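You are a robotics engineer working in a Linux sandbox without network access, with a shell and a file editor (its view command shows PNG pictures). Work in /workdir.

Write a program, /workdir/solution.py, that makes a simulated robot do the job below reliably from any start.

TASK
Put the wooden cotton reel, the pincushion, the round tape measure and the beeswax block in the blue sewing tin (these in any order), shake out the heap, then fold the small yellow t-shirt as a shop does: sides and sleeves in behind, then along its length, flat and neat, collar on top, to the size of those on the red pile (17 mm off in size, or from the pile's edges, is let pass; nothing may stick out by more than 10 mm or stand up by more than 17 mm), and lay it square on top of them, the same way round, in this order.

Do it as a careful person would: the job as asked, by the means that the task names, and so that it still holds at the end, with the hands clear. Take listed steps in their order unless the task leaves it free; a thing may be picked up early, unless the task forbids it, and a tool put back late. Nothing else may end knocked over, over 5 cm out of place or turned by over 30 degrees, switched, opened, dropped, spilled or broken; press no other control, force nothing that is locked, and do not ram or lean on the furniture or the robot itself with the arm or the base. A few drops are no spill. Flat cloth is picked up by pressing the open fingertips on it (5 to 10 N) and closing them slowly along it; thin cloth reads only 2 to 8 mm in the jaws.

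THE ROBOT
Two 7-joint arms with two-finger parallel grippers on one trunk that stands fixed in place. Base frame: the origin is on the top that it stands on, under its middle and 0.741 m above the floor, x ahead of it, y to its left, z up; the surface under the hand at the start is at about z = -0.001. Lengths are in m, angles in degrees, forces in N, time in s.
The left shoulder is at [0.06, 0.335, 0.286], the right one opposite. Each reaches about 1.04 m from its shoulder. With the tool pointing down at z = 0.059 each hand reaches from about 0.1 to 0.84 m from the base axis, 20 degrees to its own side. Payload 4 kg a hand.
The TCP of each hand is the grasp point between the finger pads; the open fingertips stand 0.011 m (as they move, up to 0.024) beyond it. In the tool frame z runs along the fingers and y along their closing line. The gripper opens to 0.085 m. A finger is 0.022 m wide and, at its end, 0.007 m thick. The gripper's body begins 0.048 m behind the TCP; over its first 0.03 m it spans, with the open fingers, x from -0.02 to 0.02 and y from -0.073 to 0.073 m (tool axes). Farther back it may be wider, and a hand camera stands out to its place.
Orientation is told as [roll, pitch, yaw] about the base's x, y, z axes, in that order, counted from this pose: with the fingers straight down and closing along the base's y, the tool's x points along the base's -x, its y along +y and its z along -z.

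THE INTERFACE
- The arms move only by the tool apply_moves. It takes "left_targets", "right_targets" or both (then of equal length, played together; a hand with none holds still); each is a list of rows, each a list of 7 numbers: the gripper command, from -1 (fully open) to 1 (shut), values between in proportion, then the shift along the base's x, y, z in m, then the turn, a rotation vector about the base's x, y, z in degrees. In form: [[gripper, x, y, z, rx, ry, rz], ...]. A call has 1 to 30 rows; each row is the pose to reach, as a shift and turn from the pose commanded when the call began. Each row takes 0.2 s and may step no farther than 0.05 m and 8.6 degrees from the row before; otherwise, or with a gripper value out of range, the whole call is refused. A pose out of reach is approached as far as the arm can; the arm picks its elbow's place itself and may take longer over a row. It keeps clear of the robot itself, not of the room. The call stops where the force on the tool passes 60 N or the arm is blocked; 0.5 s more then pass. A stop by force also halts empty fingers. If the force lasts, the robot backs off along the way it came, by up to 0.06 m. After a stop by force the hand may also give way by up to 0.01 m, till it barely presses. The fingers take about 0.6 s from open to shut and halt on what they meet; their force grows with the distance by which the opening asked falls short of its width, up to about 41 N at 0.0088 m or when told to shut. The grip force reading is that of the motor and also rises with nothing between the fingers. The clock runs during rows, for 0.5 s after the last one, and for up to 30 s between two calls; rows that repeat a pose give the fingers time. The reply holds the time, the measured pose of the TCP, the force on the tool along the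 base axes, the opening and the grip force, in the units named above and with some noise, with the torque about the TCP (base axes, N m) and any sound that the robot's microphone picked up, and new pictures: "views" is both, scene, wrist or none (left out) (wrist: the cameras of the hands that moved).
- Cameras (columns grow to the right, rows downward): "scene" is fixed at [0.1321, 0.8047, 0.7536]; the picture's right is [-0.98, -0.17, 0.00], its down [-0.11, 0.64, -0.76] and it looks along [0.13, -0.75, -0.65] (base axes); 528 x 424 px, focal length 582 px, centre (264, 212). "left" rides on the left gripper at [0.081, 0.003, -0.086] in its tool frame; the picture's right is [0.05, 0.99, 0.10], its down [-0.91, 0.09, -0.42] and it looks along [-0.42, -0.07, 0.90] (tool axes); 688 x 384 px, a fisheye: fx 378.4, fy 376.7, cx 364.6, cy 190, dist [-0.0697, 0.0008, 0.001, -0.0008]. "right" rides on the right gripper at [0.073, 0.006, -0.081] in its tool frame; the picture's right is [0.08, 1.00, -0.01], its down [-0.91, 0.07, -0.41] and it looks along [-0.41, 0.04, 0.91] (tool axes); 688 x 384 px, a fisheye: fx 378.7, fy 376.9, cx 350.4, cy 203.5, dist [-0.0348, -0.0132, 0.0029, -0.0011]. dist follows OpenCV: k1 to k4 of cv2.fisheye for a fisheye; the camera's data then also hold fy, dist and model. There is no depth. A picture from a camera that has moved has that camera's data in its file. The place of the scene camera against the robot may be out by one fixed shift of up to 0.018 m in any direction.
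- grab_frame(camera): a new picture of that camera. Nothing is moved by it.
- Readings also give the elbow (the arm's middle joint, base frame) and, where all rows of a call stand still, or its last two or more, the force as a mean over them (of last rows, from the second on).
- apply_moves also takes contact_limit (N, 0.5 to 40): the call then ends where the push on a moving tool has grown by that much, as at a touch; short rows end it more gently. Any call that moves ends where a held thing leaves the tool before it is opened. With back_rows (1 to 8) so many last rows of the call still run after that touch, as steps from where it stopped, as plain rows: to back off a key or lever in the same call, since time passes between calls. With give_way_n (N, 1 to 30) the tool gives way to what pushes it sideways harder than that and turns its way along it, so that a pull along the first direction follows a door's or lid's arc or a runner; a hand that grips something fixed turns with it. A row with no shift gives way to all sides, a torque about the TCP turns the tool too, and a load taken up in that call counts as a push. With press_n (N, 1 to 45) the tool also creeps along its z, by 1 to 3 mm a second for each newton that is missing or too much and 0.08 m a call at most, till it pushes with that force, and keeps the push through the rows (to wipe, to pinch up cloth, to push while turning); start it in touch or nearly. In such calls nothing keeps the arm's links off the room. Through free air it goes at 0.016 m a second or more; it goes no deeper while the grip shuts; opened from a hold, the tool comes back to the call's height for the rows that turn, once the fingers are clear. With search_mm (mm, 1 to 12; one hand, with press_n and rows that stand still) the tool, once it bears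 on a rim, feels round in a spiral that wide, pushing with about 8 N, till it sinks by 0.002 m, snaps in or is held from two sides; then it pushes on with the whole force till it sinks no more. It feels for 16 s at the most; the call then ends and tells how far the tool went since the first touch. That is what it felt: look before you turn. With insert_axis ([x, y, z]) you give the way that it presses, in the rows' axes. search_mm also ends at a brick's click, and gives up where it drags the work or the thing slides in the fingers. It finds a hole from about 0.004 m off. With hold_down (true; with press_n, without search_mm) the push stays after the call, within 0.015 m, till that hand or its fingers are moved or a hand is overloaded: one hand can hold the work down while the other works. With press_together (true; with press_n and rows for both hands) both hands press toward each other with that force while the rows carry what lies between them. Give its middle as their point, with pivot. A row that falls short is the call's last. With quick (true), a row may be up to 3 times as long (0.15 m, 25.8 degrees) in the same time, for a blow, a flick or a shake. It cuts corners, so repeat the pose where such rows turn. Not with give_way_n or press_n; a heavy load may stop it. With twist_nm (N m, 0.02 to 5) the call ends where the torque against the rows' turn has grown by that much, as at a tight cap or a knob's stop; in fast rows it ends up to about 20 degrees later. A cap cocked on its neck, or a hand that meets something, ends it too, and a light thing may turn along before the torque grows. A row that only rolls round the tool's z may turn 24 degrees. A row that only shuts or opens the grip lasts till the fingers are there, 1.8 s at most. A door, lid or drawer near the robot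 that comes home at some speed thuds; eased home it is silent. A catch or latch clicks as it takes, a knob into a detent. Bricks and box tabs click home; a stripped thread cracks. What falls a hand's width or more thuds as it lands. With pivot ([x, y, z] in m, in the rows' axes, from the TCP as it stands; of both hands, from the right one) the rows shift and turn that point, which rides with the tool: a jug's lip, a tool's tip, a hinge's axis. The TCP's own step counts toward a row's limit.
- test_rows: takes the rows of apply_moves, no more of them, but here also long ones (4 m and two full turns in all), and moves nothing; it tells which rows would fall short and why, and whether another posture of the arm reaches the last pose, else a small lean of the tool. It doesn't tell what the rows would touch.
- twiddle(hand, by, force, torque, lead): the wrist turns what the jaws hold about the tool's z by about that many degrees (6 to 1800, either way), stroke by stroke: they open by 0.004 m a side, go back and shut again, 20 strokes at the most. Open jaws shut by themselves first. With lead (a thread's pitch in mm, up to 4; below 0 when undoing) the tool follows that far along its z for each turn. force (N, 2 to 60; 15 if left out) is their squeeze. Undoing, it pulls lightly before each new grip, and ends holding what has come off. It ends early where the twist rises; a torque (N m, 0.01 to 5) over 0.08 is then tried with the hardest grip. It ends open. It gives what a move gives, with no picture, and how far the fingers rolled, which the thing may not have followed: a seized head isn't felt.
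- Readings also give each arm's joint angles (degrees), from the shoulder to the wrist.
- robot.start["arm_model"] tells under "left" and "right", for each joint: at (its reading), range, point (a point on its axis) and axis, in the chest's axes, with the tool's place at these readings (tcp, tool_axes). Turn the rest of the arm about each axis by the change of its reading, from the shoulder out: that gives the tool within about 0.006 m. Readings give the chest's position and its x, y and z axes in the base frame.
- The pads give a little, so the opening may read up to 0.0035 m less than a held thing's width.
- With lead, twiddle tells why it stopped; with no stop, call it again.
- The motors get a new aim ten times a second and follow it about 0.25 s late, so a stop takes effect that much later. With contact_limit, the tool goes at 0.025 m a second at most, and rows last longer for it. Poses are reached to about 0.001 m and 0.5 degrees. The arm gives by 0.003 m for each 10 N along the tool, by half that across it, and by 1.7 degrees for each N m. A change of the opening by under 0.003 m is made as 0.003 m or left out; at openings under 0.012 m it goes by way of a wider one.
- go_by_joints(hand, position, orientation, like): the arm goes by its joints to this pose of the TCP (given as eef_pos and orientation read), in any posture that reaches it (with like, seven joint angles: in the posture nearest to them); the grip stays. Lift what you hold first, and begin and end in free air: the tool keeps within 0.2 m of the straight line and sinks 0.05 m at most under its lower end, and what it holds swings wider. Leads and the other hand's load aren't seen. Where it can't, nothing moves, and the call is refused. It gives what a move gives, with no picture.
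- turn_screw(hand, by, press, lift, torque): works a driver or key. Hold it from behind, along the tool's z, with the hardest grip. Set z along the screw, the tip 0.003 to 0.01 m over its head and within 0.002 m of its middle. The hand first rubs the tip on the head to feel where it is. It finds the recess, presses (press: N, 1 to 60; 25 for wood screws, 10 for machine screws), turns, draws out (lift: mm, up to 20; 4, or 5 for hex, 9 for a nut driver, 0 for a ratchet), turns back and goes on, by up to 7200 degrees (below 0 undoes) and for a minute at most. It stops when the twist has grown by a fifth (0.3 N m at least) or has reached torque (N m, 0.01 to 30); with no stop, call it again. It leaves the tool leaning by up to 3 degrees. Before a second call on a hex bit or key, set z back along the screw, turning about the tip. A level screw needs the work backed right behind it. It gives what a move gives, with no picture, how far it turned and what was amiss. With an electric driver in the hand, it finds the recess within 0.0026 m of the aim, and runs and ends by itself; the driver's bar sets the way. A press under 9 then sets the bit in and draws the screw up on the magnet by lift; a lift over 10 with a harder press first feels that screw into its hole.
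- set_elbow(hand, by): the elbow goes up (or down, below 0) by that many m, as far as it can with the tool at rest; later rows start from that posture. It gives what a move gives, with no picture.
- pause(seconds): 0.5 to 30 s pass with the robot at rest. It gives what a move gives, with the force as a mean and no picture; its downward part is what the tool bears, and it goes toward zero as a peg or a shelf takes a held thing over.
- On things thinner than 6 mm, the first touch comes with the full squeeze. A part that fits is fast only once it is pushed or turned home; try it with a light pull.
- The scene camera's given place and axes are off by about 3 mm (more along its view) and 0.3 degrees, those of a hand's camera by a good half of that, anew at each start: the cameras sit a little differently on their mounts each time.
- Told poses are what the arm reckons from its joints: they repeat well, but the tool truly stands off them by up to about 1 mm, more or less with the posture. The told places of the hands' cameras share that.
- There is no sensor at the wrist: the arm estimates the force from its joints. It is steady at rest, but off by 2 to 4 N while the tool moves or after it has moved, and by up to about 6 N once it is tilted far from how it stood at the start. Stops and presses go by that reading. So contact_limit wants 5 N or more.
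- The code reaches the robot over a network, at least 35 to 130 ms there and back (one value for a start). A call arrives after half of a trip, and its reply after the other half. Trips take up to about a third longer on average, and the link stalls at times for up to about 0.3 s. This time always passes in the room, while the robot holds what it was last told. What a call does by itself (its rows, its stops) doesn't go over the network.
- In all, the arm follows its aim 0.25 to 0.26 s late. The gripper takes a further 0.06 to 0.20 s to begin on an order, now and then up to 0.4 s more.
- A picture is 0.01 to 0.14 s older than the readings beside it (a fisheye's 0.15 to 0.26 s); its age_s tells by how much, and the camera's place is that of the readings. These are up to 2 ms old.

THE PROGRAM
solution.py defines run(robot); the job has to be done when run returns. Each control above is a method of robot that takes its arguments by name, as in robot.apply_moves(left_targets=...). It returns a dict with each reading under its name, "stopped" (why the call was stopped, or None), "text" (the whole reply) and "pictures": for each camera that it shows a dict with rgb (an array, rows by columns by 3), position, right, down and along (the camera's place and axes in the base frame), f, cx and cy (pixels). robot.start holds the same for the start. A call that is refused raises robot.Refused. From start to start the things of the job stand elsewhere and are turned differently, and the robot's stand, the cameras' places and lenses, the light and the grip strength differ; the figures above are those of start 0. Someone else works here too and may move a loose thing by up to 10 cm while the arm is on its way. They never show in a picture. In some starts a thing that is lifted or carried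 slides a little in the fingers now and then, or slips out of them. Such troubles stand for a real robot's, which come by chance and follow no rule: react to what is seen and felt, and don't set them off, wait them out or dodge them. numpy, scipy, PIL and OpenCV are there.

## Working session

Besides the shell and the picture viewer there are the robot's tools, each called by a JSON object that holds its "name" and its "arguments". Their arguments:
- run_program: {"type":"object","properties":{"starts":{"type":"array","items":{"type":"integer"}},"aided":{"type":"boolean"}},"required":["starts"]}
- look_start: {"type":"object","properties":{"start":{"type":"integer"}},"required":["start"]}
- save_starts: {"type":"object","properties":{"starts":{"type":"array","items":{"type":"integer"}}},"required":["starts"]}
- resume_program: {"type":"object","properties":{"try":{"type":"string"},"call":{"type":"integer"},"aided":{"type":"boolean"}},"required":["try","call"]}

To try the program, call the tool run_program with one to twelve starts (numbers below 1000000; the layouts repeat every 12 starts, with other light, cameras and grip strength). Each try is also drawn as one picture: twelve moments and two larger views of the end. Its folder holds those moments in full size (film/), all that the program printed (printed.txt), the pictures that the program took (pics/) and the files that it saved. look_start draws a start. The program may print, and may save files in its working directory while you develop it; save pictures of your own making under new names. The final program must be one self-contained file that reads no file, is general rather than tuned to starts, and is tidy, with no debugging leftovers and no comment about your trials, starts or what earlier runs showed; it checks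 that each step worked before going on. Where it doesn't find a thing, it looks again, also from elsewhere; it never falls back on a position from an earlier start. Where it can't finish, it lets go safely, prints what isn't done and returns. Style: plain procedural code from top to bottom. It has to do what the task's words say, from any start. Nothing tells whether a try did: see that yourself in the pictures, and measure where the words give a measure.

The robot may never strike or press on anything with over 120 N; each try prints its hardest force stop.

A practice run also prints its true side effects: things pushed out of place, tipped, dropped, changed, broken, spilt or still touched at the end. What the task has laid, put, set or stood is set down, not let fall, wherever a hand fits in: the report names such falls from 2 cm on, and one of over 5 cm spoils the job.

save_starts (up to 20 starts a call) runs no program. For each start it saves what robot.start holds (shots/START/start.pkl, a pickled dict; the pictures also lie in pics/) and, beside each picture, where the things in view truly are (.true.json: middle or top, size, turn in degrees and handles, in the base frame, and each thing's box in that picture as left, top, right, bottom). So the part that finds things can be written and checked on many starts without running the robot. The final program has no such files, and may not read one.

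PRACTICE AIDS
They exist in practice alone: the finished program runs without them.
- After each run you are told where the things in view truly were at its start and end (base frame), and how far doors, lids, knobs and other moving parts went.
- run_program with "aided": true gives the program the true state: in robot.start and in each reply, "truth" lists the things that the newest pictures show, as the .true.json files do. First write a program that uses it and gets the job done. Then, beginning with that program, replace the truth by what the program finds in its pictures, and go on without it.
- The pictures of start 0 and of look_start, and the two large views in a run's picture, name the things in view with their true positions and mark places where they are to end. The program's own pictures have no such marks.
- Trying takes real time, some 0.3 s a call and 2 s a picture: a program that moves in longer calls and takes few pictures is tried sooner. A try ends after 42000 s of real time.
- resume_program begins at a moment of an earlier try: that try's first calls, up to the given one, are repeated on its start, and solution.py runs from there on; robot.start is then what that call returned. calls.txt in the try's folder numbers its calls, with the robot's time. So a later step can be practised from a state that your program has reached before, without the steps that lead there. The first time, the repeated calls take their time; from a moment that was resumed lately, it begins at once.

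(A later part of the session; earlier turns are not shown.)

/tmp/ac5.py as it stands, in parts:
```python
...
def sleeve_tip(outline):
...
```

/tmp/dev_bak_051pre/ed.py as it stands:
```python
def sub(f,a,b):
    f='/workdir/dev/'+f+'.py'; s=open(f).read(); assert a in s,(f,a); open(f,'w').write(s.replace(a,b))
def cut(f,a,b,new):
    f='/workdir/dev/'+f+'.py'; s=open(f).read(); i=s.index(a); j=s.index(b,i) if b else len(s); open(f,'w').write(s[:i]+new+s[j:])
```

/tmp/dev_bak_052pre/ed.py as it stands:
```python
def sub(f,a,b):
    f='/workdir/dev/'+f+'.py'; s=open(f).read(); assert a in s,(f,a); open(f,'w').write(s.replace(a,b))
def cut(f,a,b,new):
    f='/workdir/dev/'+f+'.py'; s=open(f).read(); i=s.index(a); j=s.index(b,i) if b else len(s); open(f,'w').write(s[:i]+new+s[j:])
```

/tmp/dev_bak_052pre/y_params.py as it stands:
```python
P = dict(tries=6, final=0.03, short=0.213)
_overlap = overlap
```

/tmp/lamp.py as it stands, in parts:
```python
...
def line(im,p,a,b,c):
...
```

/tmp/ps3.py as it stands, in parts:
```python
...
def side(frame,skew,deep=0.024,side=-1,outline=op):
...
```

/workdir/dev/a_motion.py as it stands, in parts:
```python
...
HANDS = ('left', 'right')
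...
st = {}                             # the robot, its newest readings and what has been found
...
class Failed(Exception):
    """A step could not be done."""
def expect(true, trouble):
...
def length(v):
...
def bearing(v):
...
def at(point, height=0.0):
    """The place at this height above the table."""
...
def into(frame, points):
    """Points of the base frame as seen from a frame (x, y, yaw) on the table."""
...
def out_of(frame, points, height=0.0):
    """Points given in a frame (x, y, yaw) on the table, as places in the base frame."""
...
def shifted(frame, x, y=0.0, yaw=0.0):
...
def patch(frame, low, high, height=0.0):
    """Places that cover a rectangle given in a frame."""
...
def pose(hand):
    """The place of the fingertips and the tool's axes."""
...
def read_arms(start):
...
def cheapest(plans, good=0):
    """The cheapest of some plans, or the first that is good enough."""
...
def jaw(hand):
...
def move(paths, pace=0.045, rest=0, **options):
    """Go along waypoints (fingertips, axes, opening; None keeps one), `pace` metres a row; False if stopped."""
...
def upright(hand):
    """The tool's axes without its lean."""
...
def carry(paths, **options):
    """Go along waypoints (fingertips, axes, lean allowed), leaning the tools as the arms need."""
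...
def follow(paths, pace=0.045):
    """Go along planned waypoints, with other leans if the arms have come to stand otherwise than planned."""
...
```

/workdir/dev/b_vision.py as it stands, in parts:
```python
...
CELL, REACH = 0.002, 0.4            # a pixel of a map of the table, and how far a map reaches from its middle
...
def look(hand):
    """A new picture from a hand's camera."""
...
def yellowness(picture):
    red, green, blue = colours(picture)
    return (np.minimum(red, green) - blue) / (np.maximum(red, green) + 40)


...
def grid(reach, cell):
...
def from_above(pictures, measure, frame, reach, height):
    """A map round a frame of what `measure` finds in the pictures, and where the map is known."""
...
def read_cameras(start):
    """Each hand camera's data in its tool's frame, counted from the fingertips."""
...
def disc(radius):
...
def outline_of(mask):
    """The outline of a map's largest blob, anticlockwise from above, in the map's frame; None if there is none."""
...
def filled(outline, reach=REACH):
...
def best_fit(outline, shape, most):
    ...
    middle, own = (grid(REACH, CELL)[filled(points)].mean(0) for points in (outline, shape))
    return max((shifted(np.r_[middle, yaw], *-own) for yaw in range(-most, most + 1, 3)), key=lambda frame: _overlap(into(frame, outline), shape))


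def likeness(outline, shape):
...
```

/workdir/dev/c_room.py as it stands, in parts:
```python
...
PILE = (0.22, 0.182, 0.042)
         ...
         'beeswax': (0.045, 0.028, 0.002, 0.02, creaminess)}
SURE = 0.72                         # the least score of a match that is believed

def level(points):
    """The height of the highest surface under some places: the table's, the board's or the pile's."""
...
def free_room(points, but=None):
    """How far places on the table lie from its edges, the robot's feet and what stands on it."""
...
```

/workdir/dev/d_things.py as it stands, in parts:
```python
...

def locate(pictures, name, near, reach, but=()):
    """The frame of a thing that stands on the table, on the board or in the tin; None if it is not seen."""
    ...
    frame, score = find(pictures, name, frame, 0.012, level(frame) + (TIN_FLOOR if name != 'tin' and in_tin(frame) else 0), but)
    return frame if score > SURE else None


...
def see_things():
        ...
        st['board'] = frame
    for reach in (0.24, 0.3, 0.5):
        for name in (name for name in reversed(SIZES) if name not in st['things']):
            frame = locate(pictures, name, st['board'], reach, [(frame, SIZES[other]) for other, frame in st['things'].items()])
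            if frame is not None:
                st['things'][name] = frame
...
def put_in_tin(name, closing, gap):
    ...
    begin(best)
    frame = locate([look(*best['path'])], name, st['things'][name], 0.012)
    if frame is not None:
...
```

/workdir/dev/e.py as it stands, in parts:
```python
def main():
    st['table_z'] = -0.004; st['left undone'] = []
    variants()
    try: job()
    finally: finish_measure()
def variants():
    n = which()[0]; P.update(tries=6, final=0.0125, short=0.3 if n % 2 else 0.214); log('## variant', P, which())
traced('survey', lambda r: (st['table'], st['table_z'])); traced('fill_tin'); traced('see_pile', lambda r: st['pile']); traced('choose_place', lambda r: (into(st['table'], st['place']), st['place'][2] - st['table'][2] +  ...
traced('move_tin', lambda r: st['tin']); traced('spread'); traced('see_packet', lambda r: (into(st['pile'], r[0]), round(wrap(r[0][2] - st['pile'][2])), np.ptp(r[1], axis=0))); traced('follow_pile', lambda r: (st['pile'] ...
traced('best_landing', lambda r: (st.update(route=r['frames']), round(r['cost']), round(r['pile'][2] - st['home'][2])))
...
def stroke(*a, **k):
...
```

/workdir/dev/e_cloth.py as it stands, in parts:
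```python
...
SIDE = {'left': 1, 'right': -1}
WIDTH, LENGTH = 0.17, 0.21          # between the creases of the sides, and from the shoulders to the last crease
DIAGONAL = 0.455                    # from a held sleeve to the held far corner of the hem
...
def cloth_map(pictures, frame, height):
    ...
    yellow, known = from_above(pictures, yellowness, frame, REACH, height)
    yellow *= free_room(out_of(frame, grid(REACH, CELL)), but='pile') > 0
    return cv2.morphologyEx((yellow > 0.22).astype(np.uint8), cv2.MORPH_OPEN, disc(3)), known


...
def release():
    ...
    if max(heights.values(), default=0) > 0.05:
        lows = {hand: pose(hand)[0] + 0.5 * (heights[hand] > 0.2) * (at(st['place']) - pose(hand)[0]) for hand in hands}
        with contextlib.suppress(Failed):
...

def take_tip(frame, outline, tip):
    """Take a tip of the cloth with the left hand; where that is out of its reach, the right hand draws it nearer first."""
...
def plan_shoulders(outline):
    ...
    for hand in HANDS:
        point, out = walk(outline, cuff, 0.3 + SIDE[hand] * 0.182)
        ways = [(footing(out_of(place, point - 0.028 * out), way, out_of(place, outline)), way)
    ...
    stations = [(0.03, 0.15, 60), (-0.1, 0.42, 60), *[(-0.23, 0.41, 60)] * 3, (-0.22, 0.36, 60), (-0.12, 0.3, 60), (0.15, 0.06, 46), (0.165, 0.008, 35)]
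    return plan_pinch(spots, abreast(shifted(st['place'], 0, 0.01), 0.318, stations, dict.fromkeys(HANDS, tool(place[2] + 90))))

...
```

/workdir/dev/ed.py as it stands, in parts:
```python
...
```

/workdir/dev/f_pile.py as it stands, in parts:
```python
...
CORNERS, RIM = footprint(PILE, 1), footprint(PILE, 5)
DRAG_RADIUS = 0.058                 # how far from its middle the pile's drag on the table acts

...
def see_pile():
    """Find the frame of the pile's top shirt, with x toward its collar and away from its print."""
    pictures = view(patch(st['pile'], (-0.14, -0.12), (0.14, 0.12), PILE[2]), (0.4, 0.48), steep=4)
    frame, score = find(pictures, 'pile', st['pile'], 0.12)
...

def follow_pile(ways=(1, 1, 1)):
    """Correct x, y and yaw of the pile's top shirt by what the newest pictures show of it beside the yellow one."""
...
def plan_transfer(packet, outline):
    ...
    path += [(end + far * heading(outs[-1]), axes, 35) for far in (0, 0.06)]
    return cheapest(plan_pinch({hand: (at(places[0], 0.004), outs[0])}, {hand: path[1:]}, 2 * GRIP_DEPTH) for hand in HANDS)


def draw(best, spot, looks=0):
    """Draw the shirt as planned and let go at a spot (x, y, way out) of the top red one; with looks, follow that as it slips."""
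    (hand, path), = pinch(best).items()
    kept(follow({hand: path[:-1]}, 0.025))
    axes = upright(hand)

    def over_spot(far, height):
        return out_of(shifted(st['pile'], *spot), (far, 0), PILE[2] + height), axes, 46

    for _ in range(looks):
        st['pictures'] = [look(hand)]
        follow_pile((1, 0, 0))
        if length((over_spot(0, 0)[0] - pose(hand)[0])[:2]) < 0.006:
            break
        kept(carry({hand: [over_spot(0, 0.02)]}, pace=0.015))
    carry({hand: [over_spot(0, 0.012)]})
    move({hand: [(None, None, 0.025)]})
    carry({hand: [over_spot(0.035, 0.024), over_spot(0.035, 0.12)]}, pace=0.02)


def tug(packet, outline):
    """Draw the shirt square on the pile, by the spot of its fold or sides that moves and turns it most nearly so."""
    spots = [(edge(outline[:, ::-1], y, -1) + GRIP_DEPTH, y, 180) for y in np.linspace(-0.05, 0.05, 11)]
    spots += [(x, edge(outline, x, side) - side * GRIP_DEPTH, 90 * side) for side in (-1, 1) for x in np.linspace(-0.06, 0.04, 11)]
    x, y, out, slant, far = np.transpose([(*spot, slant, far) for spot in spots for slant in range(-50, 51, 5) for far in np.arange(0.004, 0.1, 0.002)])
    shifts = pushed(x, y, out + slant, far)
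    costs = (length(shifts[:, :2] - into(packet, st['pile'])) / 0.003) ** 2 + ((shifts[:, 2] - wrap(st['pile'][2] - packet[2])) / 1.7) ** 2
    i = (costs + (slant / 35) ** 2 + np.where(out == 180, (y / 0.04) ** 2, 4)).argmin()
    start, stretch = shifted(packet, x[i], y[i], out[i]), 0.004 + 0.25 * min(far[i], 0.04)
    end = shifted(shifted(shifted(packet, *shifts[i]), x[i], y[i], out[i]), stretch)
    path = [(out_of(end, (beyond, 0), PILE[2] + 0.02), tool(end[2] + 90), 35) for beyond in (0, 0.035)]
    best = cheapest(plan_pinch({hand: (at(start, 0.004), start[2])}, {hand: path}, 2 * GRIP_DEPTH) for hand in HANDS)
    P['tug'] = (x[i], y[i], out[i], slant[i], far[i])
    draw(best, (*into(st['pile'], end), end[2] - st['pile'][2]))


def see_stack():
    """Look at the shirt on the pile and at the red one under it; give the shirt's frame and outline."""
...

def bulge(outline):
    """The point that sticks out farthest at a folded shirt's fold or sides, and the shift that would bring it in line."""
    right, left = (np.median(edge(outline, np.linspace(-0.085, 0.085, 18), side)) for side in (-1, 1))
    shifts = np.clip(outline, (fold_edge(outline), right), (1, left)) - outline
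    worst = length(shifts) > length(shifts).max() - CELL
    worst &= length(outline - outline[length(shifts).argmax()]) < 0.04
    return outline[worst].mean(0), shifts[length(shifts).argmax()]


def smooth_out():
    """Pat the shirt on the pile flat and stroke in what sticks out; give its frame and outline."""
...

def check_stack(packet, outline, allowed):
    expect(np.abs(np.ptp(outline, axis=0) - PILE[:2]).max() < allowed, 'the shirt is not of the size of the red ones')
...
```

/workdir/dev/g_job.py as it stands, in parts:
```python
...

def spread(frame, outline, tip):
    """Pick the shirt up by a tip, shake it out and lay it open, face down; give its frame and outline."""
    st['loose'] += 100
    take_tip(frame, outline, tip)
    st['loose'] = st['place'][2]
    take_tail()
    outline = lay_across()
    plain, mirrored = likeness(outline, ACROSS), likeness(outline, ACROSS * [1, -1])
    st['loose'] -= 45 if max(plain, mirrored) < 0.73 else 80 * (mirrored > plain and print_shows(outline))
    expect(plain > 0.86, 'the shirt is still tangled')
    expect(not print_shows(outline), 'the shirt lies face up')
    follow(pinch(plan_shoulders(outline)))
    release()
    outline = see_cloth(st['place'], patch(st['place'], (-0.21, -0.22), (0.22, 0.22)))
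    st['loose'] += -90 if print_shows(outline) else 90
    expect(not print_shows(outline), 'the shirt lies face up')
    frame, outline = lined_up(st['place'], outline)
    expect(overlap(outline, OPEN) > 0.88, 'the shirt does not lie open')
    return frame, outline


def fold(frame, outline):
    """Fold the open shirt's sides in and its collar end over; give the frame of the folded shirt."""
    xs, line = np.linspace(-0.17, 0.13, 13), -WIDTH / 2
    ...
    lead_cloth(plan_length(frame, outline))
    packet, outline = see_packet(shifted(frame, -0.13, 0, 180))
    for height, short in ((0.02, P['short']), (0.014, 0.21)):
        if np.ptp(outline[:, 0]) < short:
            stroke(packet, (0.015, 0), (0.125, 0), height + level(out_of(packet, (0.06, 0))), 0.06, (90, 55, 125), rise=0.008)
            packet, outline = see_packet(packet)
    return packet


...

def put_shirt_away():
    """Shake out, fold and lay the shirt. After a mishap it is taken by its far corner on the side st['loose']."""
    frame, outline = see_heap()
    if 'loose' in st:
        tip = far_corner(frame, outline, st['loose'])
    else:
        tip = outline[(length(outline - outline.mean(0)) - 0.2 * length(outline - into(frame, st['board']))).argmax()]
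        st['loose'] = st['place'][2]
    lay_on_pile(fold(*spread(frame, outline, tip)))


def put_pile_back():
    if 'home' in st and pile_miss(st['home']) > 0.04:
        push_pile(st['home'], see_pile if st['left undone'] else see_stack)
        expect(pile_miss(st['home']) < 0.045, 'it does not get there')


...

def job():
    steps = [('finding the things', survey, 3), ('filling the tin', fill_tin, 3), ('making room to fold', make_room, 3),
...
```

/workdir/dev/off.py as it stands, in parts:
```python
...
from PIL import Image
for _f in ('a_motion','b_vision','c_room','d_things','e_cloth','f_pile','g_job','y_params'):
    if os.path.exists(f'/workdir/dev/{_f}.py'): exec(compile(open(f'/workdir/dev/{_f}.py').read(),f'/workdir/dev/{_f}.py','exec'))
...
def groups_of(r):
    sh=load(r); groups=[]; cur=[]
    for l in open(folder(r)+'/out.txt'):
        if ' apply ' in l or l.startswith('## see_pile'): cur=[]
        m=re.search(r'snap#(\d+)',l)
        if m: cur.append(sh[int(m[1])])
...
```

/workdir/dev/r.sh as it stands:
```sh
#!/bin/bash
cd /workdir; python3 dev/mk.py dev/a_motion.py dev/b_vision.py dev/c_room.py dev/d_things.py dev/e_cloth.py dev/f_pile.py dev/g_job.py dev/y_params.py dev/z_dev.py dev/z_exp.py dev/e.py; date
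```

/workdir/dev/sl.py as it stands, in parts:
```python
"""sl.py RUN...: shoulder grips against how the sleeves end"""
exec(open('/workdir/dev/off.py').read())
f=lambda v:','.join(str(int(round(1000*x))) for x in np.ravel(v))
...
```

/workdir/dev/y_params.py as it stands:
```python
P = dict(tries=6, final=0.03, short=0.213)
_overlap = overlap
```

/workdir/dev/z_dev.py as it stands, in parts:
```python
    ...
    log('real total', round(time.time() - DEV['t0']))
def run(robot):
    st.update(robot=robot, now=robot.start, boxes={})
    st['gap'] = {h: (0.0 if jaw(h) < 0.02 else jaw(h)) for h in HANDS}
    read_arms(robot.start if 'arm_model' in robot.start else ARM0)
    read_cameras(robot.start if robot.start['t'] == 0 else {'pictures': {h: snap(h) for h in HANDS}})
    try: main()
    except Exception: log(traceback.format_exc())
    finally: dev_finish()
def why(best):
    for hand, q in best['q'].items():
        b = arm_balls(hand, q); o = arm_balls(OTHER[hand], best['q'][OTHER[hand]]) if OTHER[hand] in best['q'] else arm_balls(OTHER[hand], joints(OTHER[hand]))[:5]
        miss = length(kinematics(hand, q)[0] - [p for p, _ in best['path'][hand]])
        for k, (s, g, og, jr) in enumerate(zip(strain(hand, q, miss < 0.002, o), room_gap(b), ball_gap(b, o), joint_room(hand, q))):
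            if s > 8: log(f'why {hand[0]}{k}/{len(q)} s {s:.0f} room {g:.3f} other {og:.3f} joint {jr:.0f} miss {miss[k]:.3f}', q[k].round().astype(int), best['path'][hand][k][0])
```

```bash
cd /workdir && python3 - <<'EOF'
exec(open('/workdir/dev/ed.py').read())
# 1 length
sub('e_cloth', "WIDTH, LENGTH = 0.17, 0.21          #", "WIDTH, LENGTH = 0.17, 0.219         #")
sub('g_job', """    for height, short in ((0.02, P['short']), (0.014, 0.21)):
        if np.ptp(outline[:, 0]) < short:
            stroke(packet, (0.015, 0), (0.125, 0), height + level(out_of(packet, (0.06, 0))), 0.06, (90, 55, 125), rise=0.008)
            packet, outline = see_packet(packet)
    return packet
""", """    for height in (0.02, 0.014):
        stroke(packet, (0.015, 0), (0.125, 0), height + level(out_of(packet, (0.06, 0))), 0.06, (90, 55, 125), rise=0.008)
        packet, outline = see_packet(packet)
        if np.ptp(outline[:, 0]) > 0.21:
            break
    return packet
""")
sub('g_job', """    packet, outline = see_packet(shifted(frame, -0.13, 0, 180))
""", """    packet, _ = see_packet(shifted(frame, -0.13, 0, 180))
""")
sub('g_job', "Fold the open shirt's sides in and its collar end over; give the frame of the folded shirt.", "Fold the open shirt's sides in and its collar end over, and brush that out; give the folded shirt's frame.")
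# 2 shoulders
sub('e_cloth', "0.3 + SIDE[hand] * 0.182)", "0.286 + SIDE[hand] * 0.196)")
sub('e_cloth', "abreast(shifted(st['place'], 0, 0.01), 0.318, stations", "abreast(st['place'], 0.344, stations")
# 3 yellow
sub('b_vision', "    return (np.minimum(red, green) - blue) / (np.maximum(red, green) + 40)", "    return (np.minimum(red, green) - blue - 0.5 * np.maximum(0.7 * red - green, 0)) / (np.maximum(red, green) + 40)")
sub('e_cloth', """    yellow *= free_room(out_of(frame, grid(REACH, CELL)), but='pile') > 0
    return cv2.morphologyEx((yellow > 0.22).astype(np.uint8), cv2.MORPH_OPEN, disc(3)), known
""", """    yellow = cv2.morphologyEx(yellow * (free_room(out_of(frame, grid(REACH, CELL)), but='pile') > 0), cv2.MORPH_OPEN, disc(3))
    return (yellow > np.clip(0.48 * yellow.max(), 0.15, 0.22)).astype(np.uint8), known
""")
EOF
cat > /tmp/fp.py <<'EOF'
exec(open('/workdir/dev/off.py').read())
def fp(mode, ways=(1, 1, 1)):
    red, known = from_above(st['pictures'], redness, st['pile'], 0.2, 0.036)
    cells = grid(0.2, CELL)
    if mode==0: yellow = outline_of(cv2.dilate((from_above(st['pictures'], yellowness, st['pile'], 0.2, 0.036)[0] > 0.22).astype(np.uint8), disc(1)))
    else: yellow = outline_of(cv2.dilate(cloth_map(st['pictures'], st['pile'], 0.036)[0], disc(mode)))
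    if yellow is None: return st['pile']
    votes = np.where(red > 0.7, 1, -1) * (known & ~filled(cv2.convexHull(yellow.astype(np.float32))[:, 0], 0.2) & (cells[..., 0] < 0.06))
    shifts = np.array([np.insert(grid(0.05, CELL), 2, yaw, axis=2) for yaw in range(-12, 13)])
    bodies = [off_body(np.array([0, 0, yaw]), grid(0.15, CELL)) < 0 for yaw in shifts[:, 0, 0, 2]]
    scores = [cv2.matchTemplate(votes.astype(np.float32), body.astype(np.float32), cv2.TM_CCORR) for body in bodies]
    return shifted(st['pile'], *shifts.reshape(-1, 3)[(scores - length(shifts * [1500, 1500, 3])).argmax()] * ways)
for d in sorted(glob.glob('/workdir/runs/051_*')):
    r=os.path.basename(d).replace('_start','.'); sh=load(r); cur=[]; out=[]; prev=None
    for l in open(d+'/out.txt'):
        if ' apply ' in l: cur=[]
        m=re.search(r'snap#(\d+)',l)
        if m: cur.append(sh[int(m[1])])
        m=re.match(r'## (follow_pile|see_pile) call (\d+) \(?(?:array\()?\[([^\]]*)\]',l)
        if not m: continue
        est=np.array([float(x) for x in m[3].replace(',',' ').split()])
        if m[1]=='follow_pile' and cur:
            use(cur[-1]); st['pictures']=cur; st['pile'][:]=est; ways=(1,1,1) if 'group' in cur[-1] else (1,0,0)
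            out.append('/'.join('%d,%d,%d'%(*np.round(1000*into(est,f)),round(f[2]-est[2])) for f in (fp(k,ways) for k in (0,1,2))))
    print(r,*out)
EOF
python3 /tmp/fp.py
```

```text
051.104 0,0,0/0,0,0/0,0,0 0,0,0/0,0,0/0,0,0
051.36
051.37 0,0,0/0,0,0/0,0,0 0,0,0/0,0,0/0,0,0
051.38 0,0,0/0,0,0/0,0,0 0,0,0/0,0,0/0,-2,1
051.39 0,0,0/0,0,0/0,0,0 0,0,1/0,0,1/0,-2,0
051.41
051.42 0,0,0/0,0,0/0,0,0 0,-2,0/0,-2,0/0,-2,0
051.45 0,0,0/0,0,0/0,0,0 0,0,0/0,0,0/0,0,0
051.46 0,0,0/0,0,0/0,0,0 0,0,0/0,0,0/0,0,0 0,0,0/0,0,0/0,0,0
051.47 0,0,0/0,0,0/0,0,0 0,0,0/0,0,0/0,0,0
051.52 -2,0,0/-2,0,0/-2,0,0 0,0,1/0,0,1/0,0,1
051.67 0,0,0/0,0,0/0,0,0 2,0,0/2,0,0/0,0,0 0,0,0/0,0,0/0,0,0 0,0,0/0,-2,0/0,-2,0 0,-2,0/0,-2,0/0,-2,0
```

```bash
cd /workdir && python3 - <<'EOF'
exec(open('/workdir/dev/ed.py').read())
sub('f_pile', """    cells = grid(0.2, CELL)
    yellow = outline_of(cv2.dilate((from_above(st['pictures'], yellowness, st['pile'], 0.2, 0.036)[0] > 0.22).astype(np.uint8), disc(1)))
""", """    cells, yellow = grid(0.2, CELL), outline_of(cv2.dilate(cloth_map(st['pictures'], st['pile'], 0.036)[0], disc(1)))
""")
# transfer with retries
sub('f_pile', """    return cheapest(plan_pinch({hand: (at(places[0], 0.004), outs[0])}, {hand: path[1:]}, 2 * GRIP_DEPTH) for hand in HANDS)
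""", """    plans = (plan_pinch({hand: (at(places[0], 0.004), outs[0])}, {hand: path[1:]}, 2 * GRIP_DEPTH) for hand in HANDS)
    return dict(cheapest(plans), frames=frames, places=places)
""")
cut('f_pile', 'def draw(best, spot, looks=0):', 'def tug(', '''def draw(best, spot, looks=0):
    """Draw the shirt as planned and let go at a spot (x, y, way out) of the top red one; False if it slips out before.

    With looks, the hand follows the red shirt as far as that has been dragged along.
    """
    (hand, path), = pinch(best).items()
    if not follow({hand: path[:-1]}, 0.025):
        release()
        return False
    axes = upright(hand)

    def over_spot(far, height):
        return out_of(shifted(st['pile'], *spot), (far, 0), PILE[2] + height), axes, 46

    for _ in range(looks):
        st['pictures'] = [look(hand)]
        follow_pile((1, 0, 0))
        if length((over_spot(0, 0)[0] - pose(hand)[0])[:2]) < 0.006 or not carry({hand: [over_spot(0, 0.02)]}, pace=0.015):
            break
    carry({hand: [over_spot(0, 0.012)]})
    move({hand: [(None, None, 0.025)]})
    carry({hand: [over_spot(0.035, 0.024), over_spot(0.035, 0.12)]}, pace=0.02)
    return True


def transfer(packet):
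    """Draw the folded shirt onto the pile, taking it anew where it slips out on the way."""
    for _ in range(4):
        best = plan_transfer(*see_packet(packet))
        arrived = draw(best, (GRIP_DEPTH + SHORT - PILE[0] / 2, 0, 180), looks=4)
        packet = best['frames'][length(best['places'] - pose(*best['path'])[0][:2]).argmin()]
        if arrived or pile_miss(packet) < 0.12:
            return
    raise Failed('the shirt does not get onto the pile')


''')
cut('f_pile', 'def bulge(outline):', 'def smooth_out', '''def bulge(outline):
    """The point that sticks out farthest from a folded shirt, and the shift that would bring it in line."""
    right, left = (np.median(edge(outline, np.linspace(-0.085, 0.085, 18), side)) for side in (-1, 1))
    shifts = np.clip(outline, (fold_edge(outline), right), (outline[:, 0].min() + PILE[0] + 0.005, left)) - outline
    worst = length(shifts) > length(shifts).max() - CELL
    worst &= length(outline - outline[length(shifts).argmax()]) < 0.04
    return outline[worst].mean(0), shifts[length(shifts).argmax()]


''')
cut('f_pile', 'def check_stack(', None, '''def askew(packet, outline, allowed):
    """Whether the shirt lies off the pile's edges in a way that a tug can mend."""
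    return off_edges(packet, outline) > allowed and pile_miss(packet) > 0.005


def check_stack(packet, outline, allowed):
    expect(np.abs(np.ptp(outline, axis=0) - PILE[:2]).max() < allowed - 0.001, 'the shirt is not of the size of the red ones')
    expect(off_edges(packet, outline) < allowed, 'the shirt does not lie square on the pile')


def lay_on_pile(packet):
    """Turn the pile toward the folded shirt if need be, draw the shirt onto it, square them and push the pile back."""
    see_pile()
    landing = best_landing(packet)['pile']
    st['boxes']['shirt'] = (packet, PILE)
    push_pile(landing, see_pile)
    del st['boxes']['shirt']
    landing = st['pile'].copy()
    transfer(packet)
    slipped = -into(landing, st['pile'])[0]
    if slipped > 0.012:
        see_stack()
        push_pile(landing, see_stack, (-PILE[0] / 2, 0, 0, slipped + 0.004))
    packet, outline = see_stack()
    for allowed in (0.006, 0.0105, 0.012, 0.013):
        if askew(packet, outline, allowed):
            tug(packet, outline)
            packet, outline = see_packet(st['pile'])
    check_stack(packet, outline, 2 * NEAT)
    under = (*into(packet, st['pile']), st['pile'][2] - packet[2])
    push_pile(st['home'], lambda: np.copyto(st['pile'], shifted(see_packet(st['pile'])[0], *under)))
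    packet, outline = smooth_out()
    for _ in range(2):
        if askew(packet, outline, NEAT):
            tug(packet, outline)
            packet, outline = smooth_out()
    check_stack(packet, outline, NEAT)
''')
sub('f_pile', "DRAG_RADIUS = 0.058 ", "NEAT = 0.0135                       # how far the shirt's edges may seem to be off those of the pile\nDRAG_RADIUS = 0.058 ")
# sleeve picker
sub('e_cloth', "def take_tip(", '''def sleeve_tip(outline):
    """The likely tip of a sleeve of a tangled shirt: a sharp corner next to a deep notch, both rather on its far side."""
    hull = cv2.convexHull(outline.astype(np.float32))
    notch = outline[([cv2.pointPolygonTest(hull, point, True) for point in outline] + 0.2 * outline[:, 0]).argmax()]
    blunt = cv2.GaussianBlur(filled(outline).astype(float), (0, 0), 0.02 / CELL)[tuple(np.round((outline.T + REACH) / CELL).astype(int))]
    return outline[(blunt + ((length(outline - notch) - 0.1) / 0.16) ** 2 - outline[:, 0]).argmin()]


def take_tip(''')
cut('g_job', 'def spread(', 'def fold(', '''def spread(frame, outline, tip):
    """Pick the shirt up by a tip, shake it out and lay it open, face down; give its frame and outline."""
    st['loose'] = frame[2] + bearing(tip - outline.mean(0)) + 100
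    take_tip(frame, outline, tip)
    st['loose'] = st['place'][2]
    take_tail()
    outline = lay_across()
    plain, mirrored = likeness(outline, ACROSS), likeness(outline, ACROSS * [1, -1])
    st['loose'] = st['place'][2] - 80 if mirrored > max(plain, 0.73) and print_shows(outline) else None
    expect(plain > 0.86, 'the shirt is still tangled')
    expect(not print_shows(outline), 'the shirt lies face up')
    follow(pinch(plan_shoulders(outline)))
    release()
    outline = see_cloth(st['place'], patch(st['place'], (-0.21, -0.22), (0.22, 0.22)))
    st['loose'] = st['place'][2] + (-90 if print_shows(outline) else 90)
    expect(not print_shows(outline), 'the shirt lies face up')
    frame, outline = lined_up(st['place'], outline)
    expect(overlap(outline, OPEN) > 0.88, 'the shirt does not lie open')
    return frame, outline


''')
cut('g_job', 'def put_shirt_away(', 'def put_pile_back(', '''def put_shirt_away():
    """Shake out, fold and lay the shirt.

    After a mishap it is taken by its far corner on the side st['loose'], or by a sleeve if that is None.
    """
    frame, outline = see_heap()
    if 'loose' not in st:
        tip = outline[(length(outline - outline.mean(0)) - 0.2 * length(outline - into(frame, st['board']))).argmax()]
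    elif st['loose'] is None:
        tip = sleeve_tip(outline)
    else:
        tip = far_corner(frame, outline, st['loose'])
    lay_on_pile(fold(*spread(frame, outline, tip)))


''')
cut('g_job', 'def job():', None, '''def run(robot):
    st.clear()
    st.update({'robot': robot, 'now': robot.start, 'boxes': {}, 'table_z': -0.004, 'left undone': []})
    st['gap'] = {hand: jaw(hand) for hand in HANDS}
    read_arms(robot.start)
    read_cameras(robot.start)
    steps = [('finding the things', survey, 3), ('filling the tin', fill_tin, 3), ('making room to fold', make_room, 3),
             ('folding the shirt onto the pile', put_shirt_away, 30)]
    while steps and attempt(*steps.pop(0)):
        pass
    st['left undone'] += [what for what, _, _ in steps]
    attempt('putting the pile back', put_pile_back, 2)
    attempt('putting the tin back', put_tin_back, 3)
    print('Not done: ' + '; '.join(st['left undone']) if st['left undone'] else 'Done.')
''')
# small things on their side
sub('d_things', "def locate(pictures, name, near, reach, but=()):", "def locate(pictures, name, near, reach, but=(), least=SURE):")
sub('d_things', "    return frame if score > SURE else None", "    return frame if score > least else None")
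sub('d_things', """    for reach in (0.24, 0.3, 0.5):
        for name in (name for name in reversed(SIZES) if name not in st['things']):
            frame = locate(pictures, name, st['board'], reach, [(frame, SIZES[other]) for other, frame in st['things'].items()])
""", """    for reach, least in ((0.24, SURE), (0.3, SURE), (0.5, SURE), (0.2, LIKELY)):
        for name in (name for name in reversed(SIZES) if name not in st['things']):
            frame = locate(pictures, name, st['board'], reach, [(frame, SIZES[other]) for other, frame in st['things'].items()], least)
""")
sub('d_things', "    frame = locate([look(*best['path'])], name, st['things'][name], 0.012)", "    frame = locate([look(*best['path'])], name, st['things'][name], 0.012, least=LIKELY)")
sub('c_room', "SURE = 0.72                         # the least score of a match that is believed", "SURE, LIKELY = 0.72, 0.55           # the least score of a match that is believed, and of one for a thing that has tipped over")
sub('b_vision', "_overlap(into(frame, outline), shape))", "overlap(into(frame, outline), shape))")
open('/workdir/dev/y_params.py','w').write("P = dict()\njob = run\n")
sub('z_exp', """_overlap = overlap
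def overlap(a, b): r = _overlap(a, b); log('## overlap', round(r, 2)); return r
""", """_overlap = overlap
def overlap(a, b):
    r = _overlap(a, b)
    if traceback.extract_stack(limit=2)[0].name != '<lambda>': log('## overlap', round(r, 2))
    return r
""")
sub('f_pile', "    P['tug'] = (x[i], y[i], out[i], slant[i], far[i])\n", "")
EOF
cat dev/fake.py; sed -n 1,30p dev/sf.py
```

```text
"""kinematic dry run: fake.py start [run folder with shots.pkl for the truth]"""
import sys,pickle,os,json,numpy as np
from scipy.spatial.transform import Rotation
G={'DRY':True}
exec(compile(open('/workdir/solution.py').read(),'/workdir/solution.py','exec'),G)
class Robot:
    class Refused(Exception): pass
    def __init__(s,n,reading=None,truth=None):
        s.start=pickle.load(open(f'/workdir/shots/{n}/start.pkl','rb'))
        if reading: s.start.update(reading)
        s.r=dict(s.start); s.truth=truth or json.load(open(f'/workdir/shots/{n}/pics/000_scene.true.json'))['things']
    def out(s,h,q,dt=0):
        p,R,_,_=G['kinematics'](h,q); p=p-G['TIP']*R[:,2]; s.r=dict(s.r); s.r.update({h+'_eef_pos':p.round(4).tolist(),h+'_orientation':Rotation.from_matrix(R@G['tool'](180).T).as_euler('xyz',degrees=True).tolist(),h+'_joint angles':list(q),'text':'','t':round(s.r['t']+dt,1)}); return s.r
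    def go_by_joints(s,hand,position,orientation,like): return s.out(hand,np.array(like),4)
    def apply_moves(s,**kw):
        for h in G['HANDS']:
            if h+'_targets' in kw:
                q=np.array(s.r[h+'_joint angles']); p,R,_,_=G['kinematics'](h,q); p=p-G['TIP']*R[:,2]; n=len(kw[h+'_targets']); assert n<=30
                last=np.zeros(7); k=3 if kw.get('quick') else 1
                for row in kw[h+'_targets']:
                    assert np.linalg.norm(np.array(row[1:4])-last[1:4])<=0.05*k; last=np.array(row)
                    A=Rotation.from_rotvec(row[4:],degrees=True).as_matrix()@R; q=G['settle'](h,q,p+row[1:4]+G['TIP']*A[:,2],A)[0]
                s.out(h,q); s.r[h+'_finger_gap']=round(max(0.003,(1-row[0])/2*0.085),4)
        s.r['t']=round(s.r['t']+0.2*n+0.7,1)
        return s.r
    def pause(s,seconds): return s.r
    def grab_frame(s,camera): return dict(pictures=s.start['pictures'],truth=s.truth)
if __name__=='__main__':
    reading=truth=None
    if len(sys.argv)>2:
        sh=pickle.load(open(f'/workdir/runs/{sys.argv[2]}/shots.pkl','rb'))[int(sys.argv[3])]; reading,truth=sh['reading'],sh['truth']
    D='/tmp/dry'+sys.argv[1]; os.makedirs(D,exist_ok=True); os.chdir(D); open('out.txt','w').close()
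    G['DRY']=True
    G['run'](Robot(int(sys.argv[1]),reading,truth)); print(open('out.txt').read().splitlines()[-2][:150])
"""sf.py RUN.START...: side fold errors (outward +) at hem, middle, chest, shoulder"""
exec(open('/workdir/dev/off.py').read())
for r in sys.argv[1:]:
    gs=groups_of(r); calls=[int(l.split()[3]) for l in open(folder(r)+'/out.txt') if l.startswith('## spread')]
    for c in calls:
        k=[g[-1]['call'] for g in gs].index(c)
        def ol(ps,f,h): use(ps[-1]); st['cloth'],_=cloth_map(ps,f,h); return outline_of(st['cloth'])
        f,o=lined_up(st['place'],ol(gs[k],st['place'],0.004)); s=f"{r:7} land {(into(st['place'],f)*1000).round().astype(int)} {f[2]-st['place'][2]:.0f} cuffs {-o[:,1].min():.3f} {o[:,1].max():.3f}"
        xs=np.array([-0.17,-0.05,0.06,0.15]); line=-WIDTH/2
        with contextlib.suppress(IndexError):
            for j,side in ((1,-1),(2,1)):
                o=ol(gs[k+j],f,0.01); s+=f" | {(side*(edge(o,xs,side)-line)*1000).round().astype(int)}"; line=np.median(edge(o,np.linspace(-0.17,0.13,13),side))+WIDTH
            s+=f" w {((edge(o,xs,1)-edge(o,xs,-1))*1000).round().astype(int)}"
            n=shifted(f,-0.13,0,180); p,o=packet_of(n,ol(gs[k+3],n,level(n)+0.012)); s+=f" packet {(np.ptp(o,axis=0)*1000).round().astype(int)}"
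        print(s)
```

```bash
cd /workdir && python3 - <<'EOF'
exec(open('/workdir/dev/ed.py').read())
sub('e_cloth', "(at(st['place']) - pose(hand)[0]) for hand in hands}", "(at(st.get('place', st['tin'])) - pose(hand)[0]) for hand in hands}")
cut('e_main', 'def main():', "traced('survey'", '''def main():
    try: job(st['robot'])
    finally: finish_measure()
_attempt = attempt
def attempt(what, step, times): return _attempt(what, step, min(times, 10))
_draw0 = draw
def draw(best, spot, looks=0):
    log('## tug', into(st['pile'], next(iter(best['path'].values()))[2][0]), np.array(spot)); return _draw0(best, spot, looks)
''')
sub('e_main', " traced('tug', lambda r: np.array(P['tug']));", "")
EOF
cp dev/e_main.py dev/e.py; time dev/b.sh 0 1 2 3 4 5 6 7 8 9 10 11
```

```text
0:  t 566.9 
1:  t 661.7 
2:  t 572.4 
3:  t 688.1 
4:  t 608.7 
5:  t 566.2 
6:  t 594.0 
7:  t 722.5 
8:  t 611.0 
9:  t 595.8 
10:  t 524.5 
11:  t 750.7 
real	5m51.392s
user	10m6.657s
sys	0m25.977s
```

```bash
cd /workdir && for s in 0 4 7 11; do grep -E "^Done|Not done|Trouble|Error" /tmp/dry$s/out.txt; done
```

```text
Done.
Done.
Done.
Done.
```

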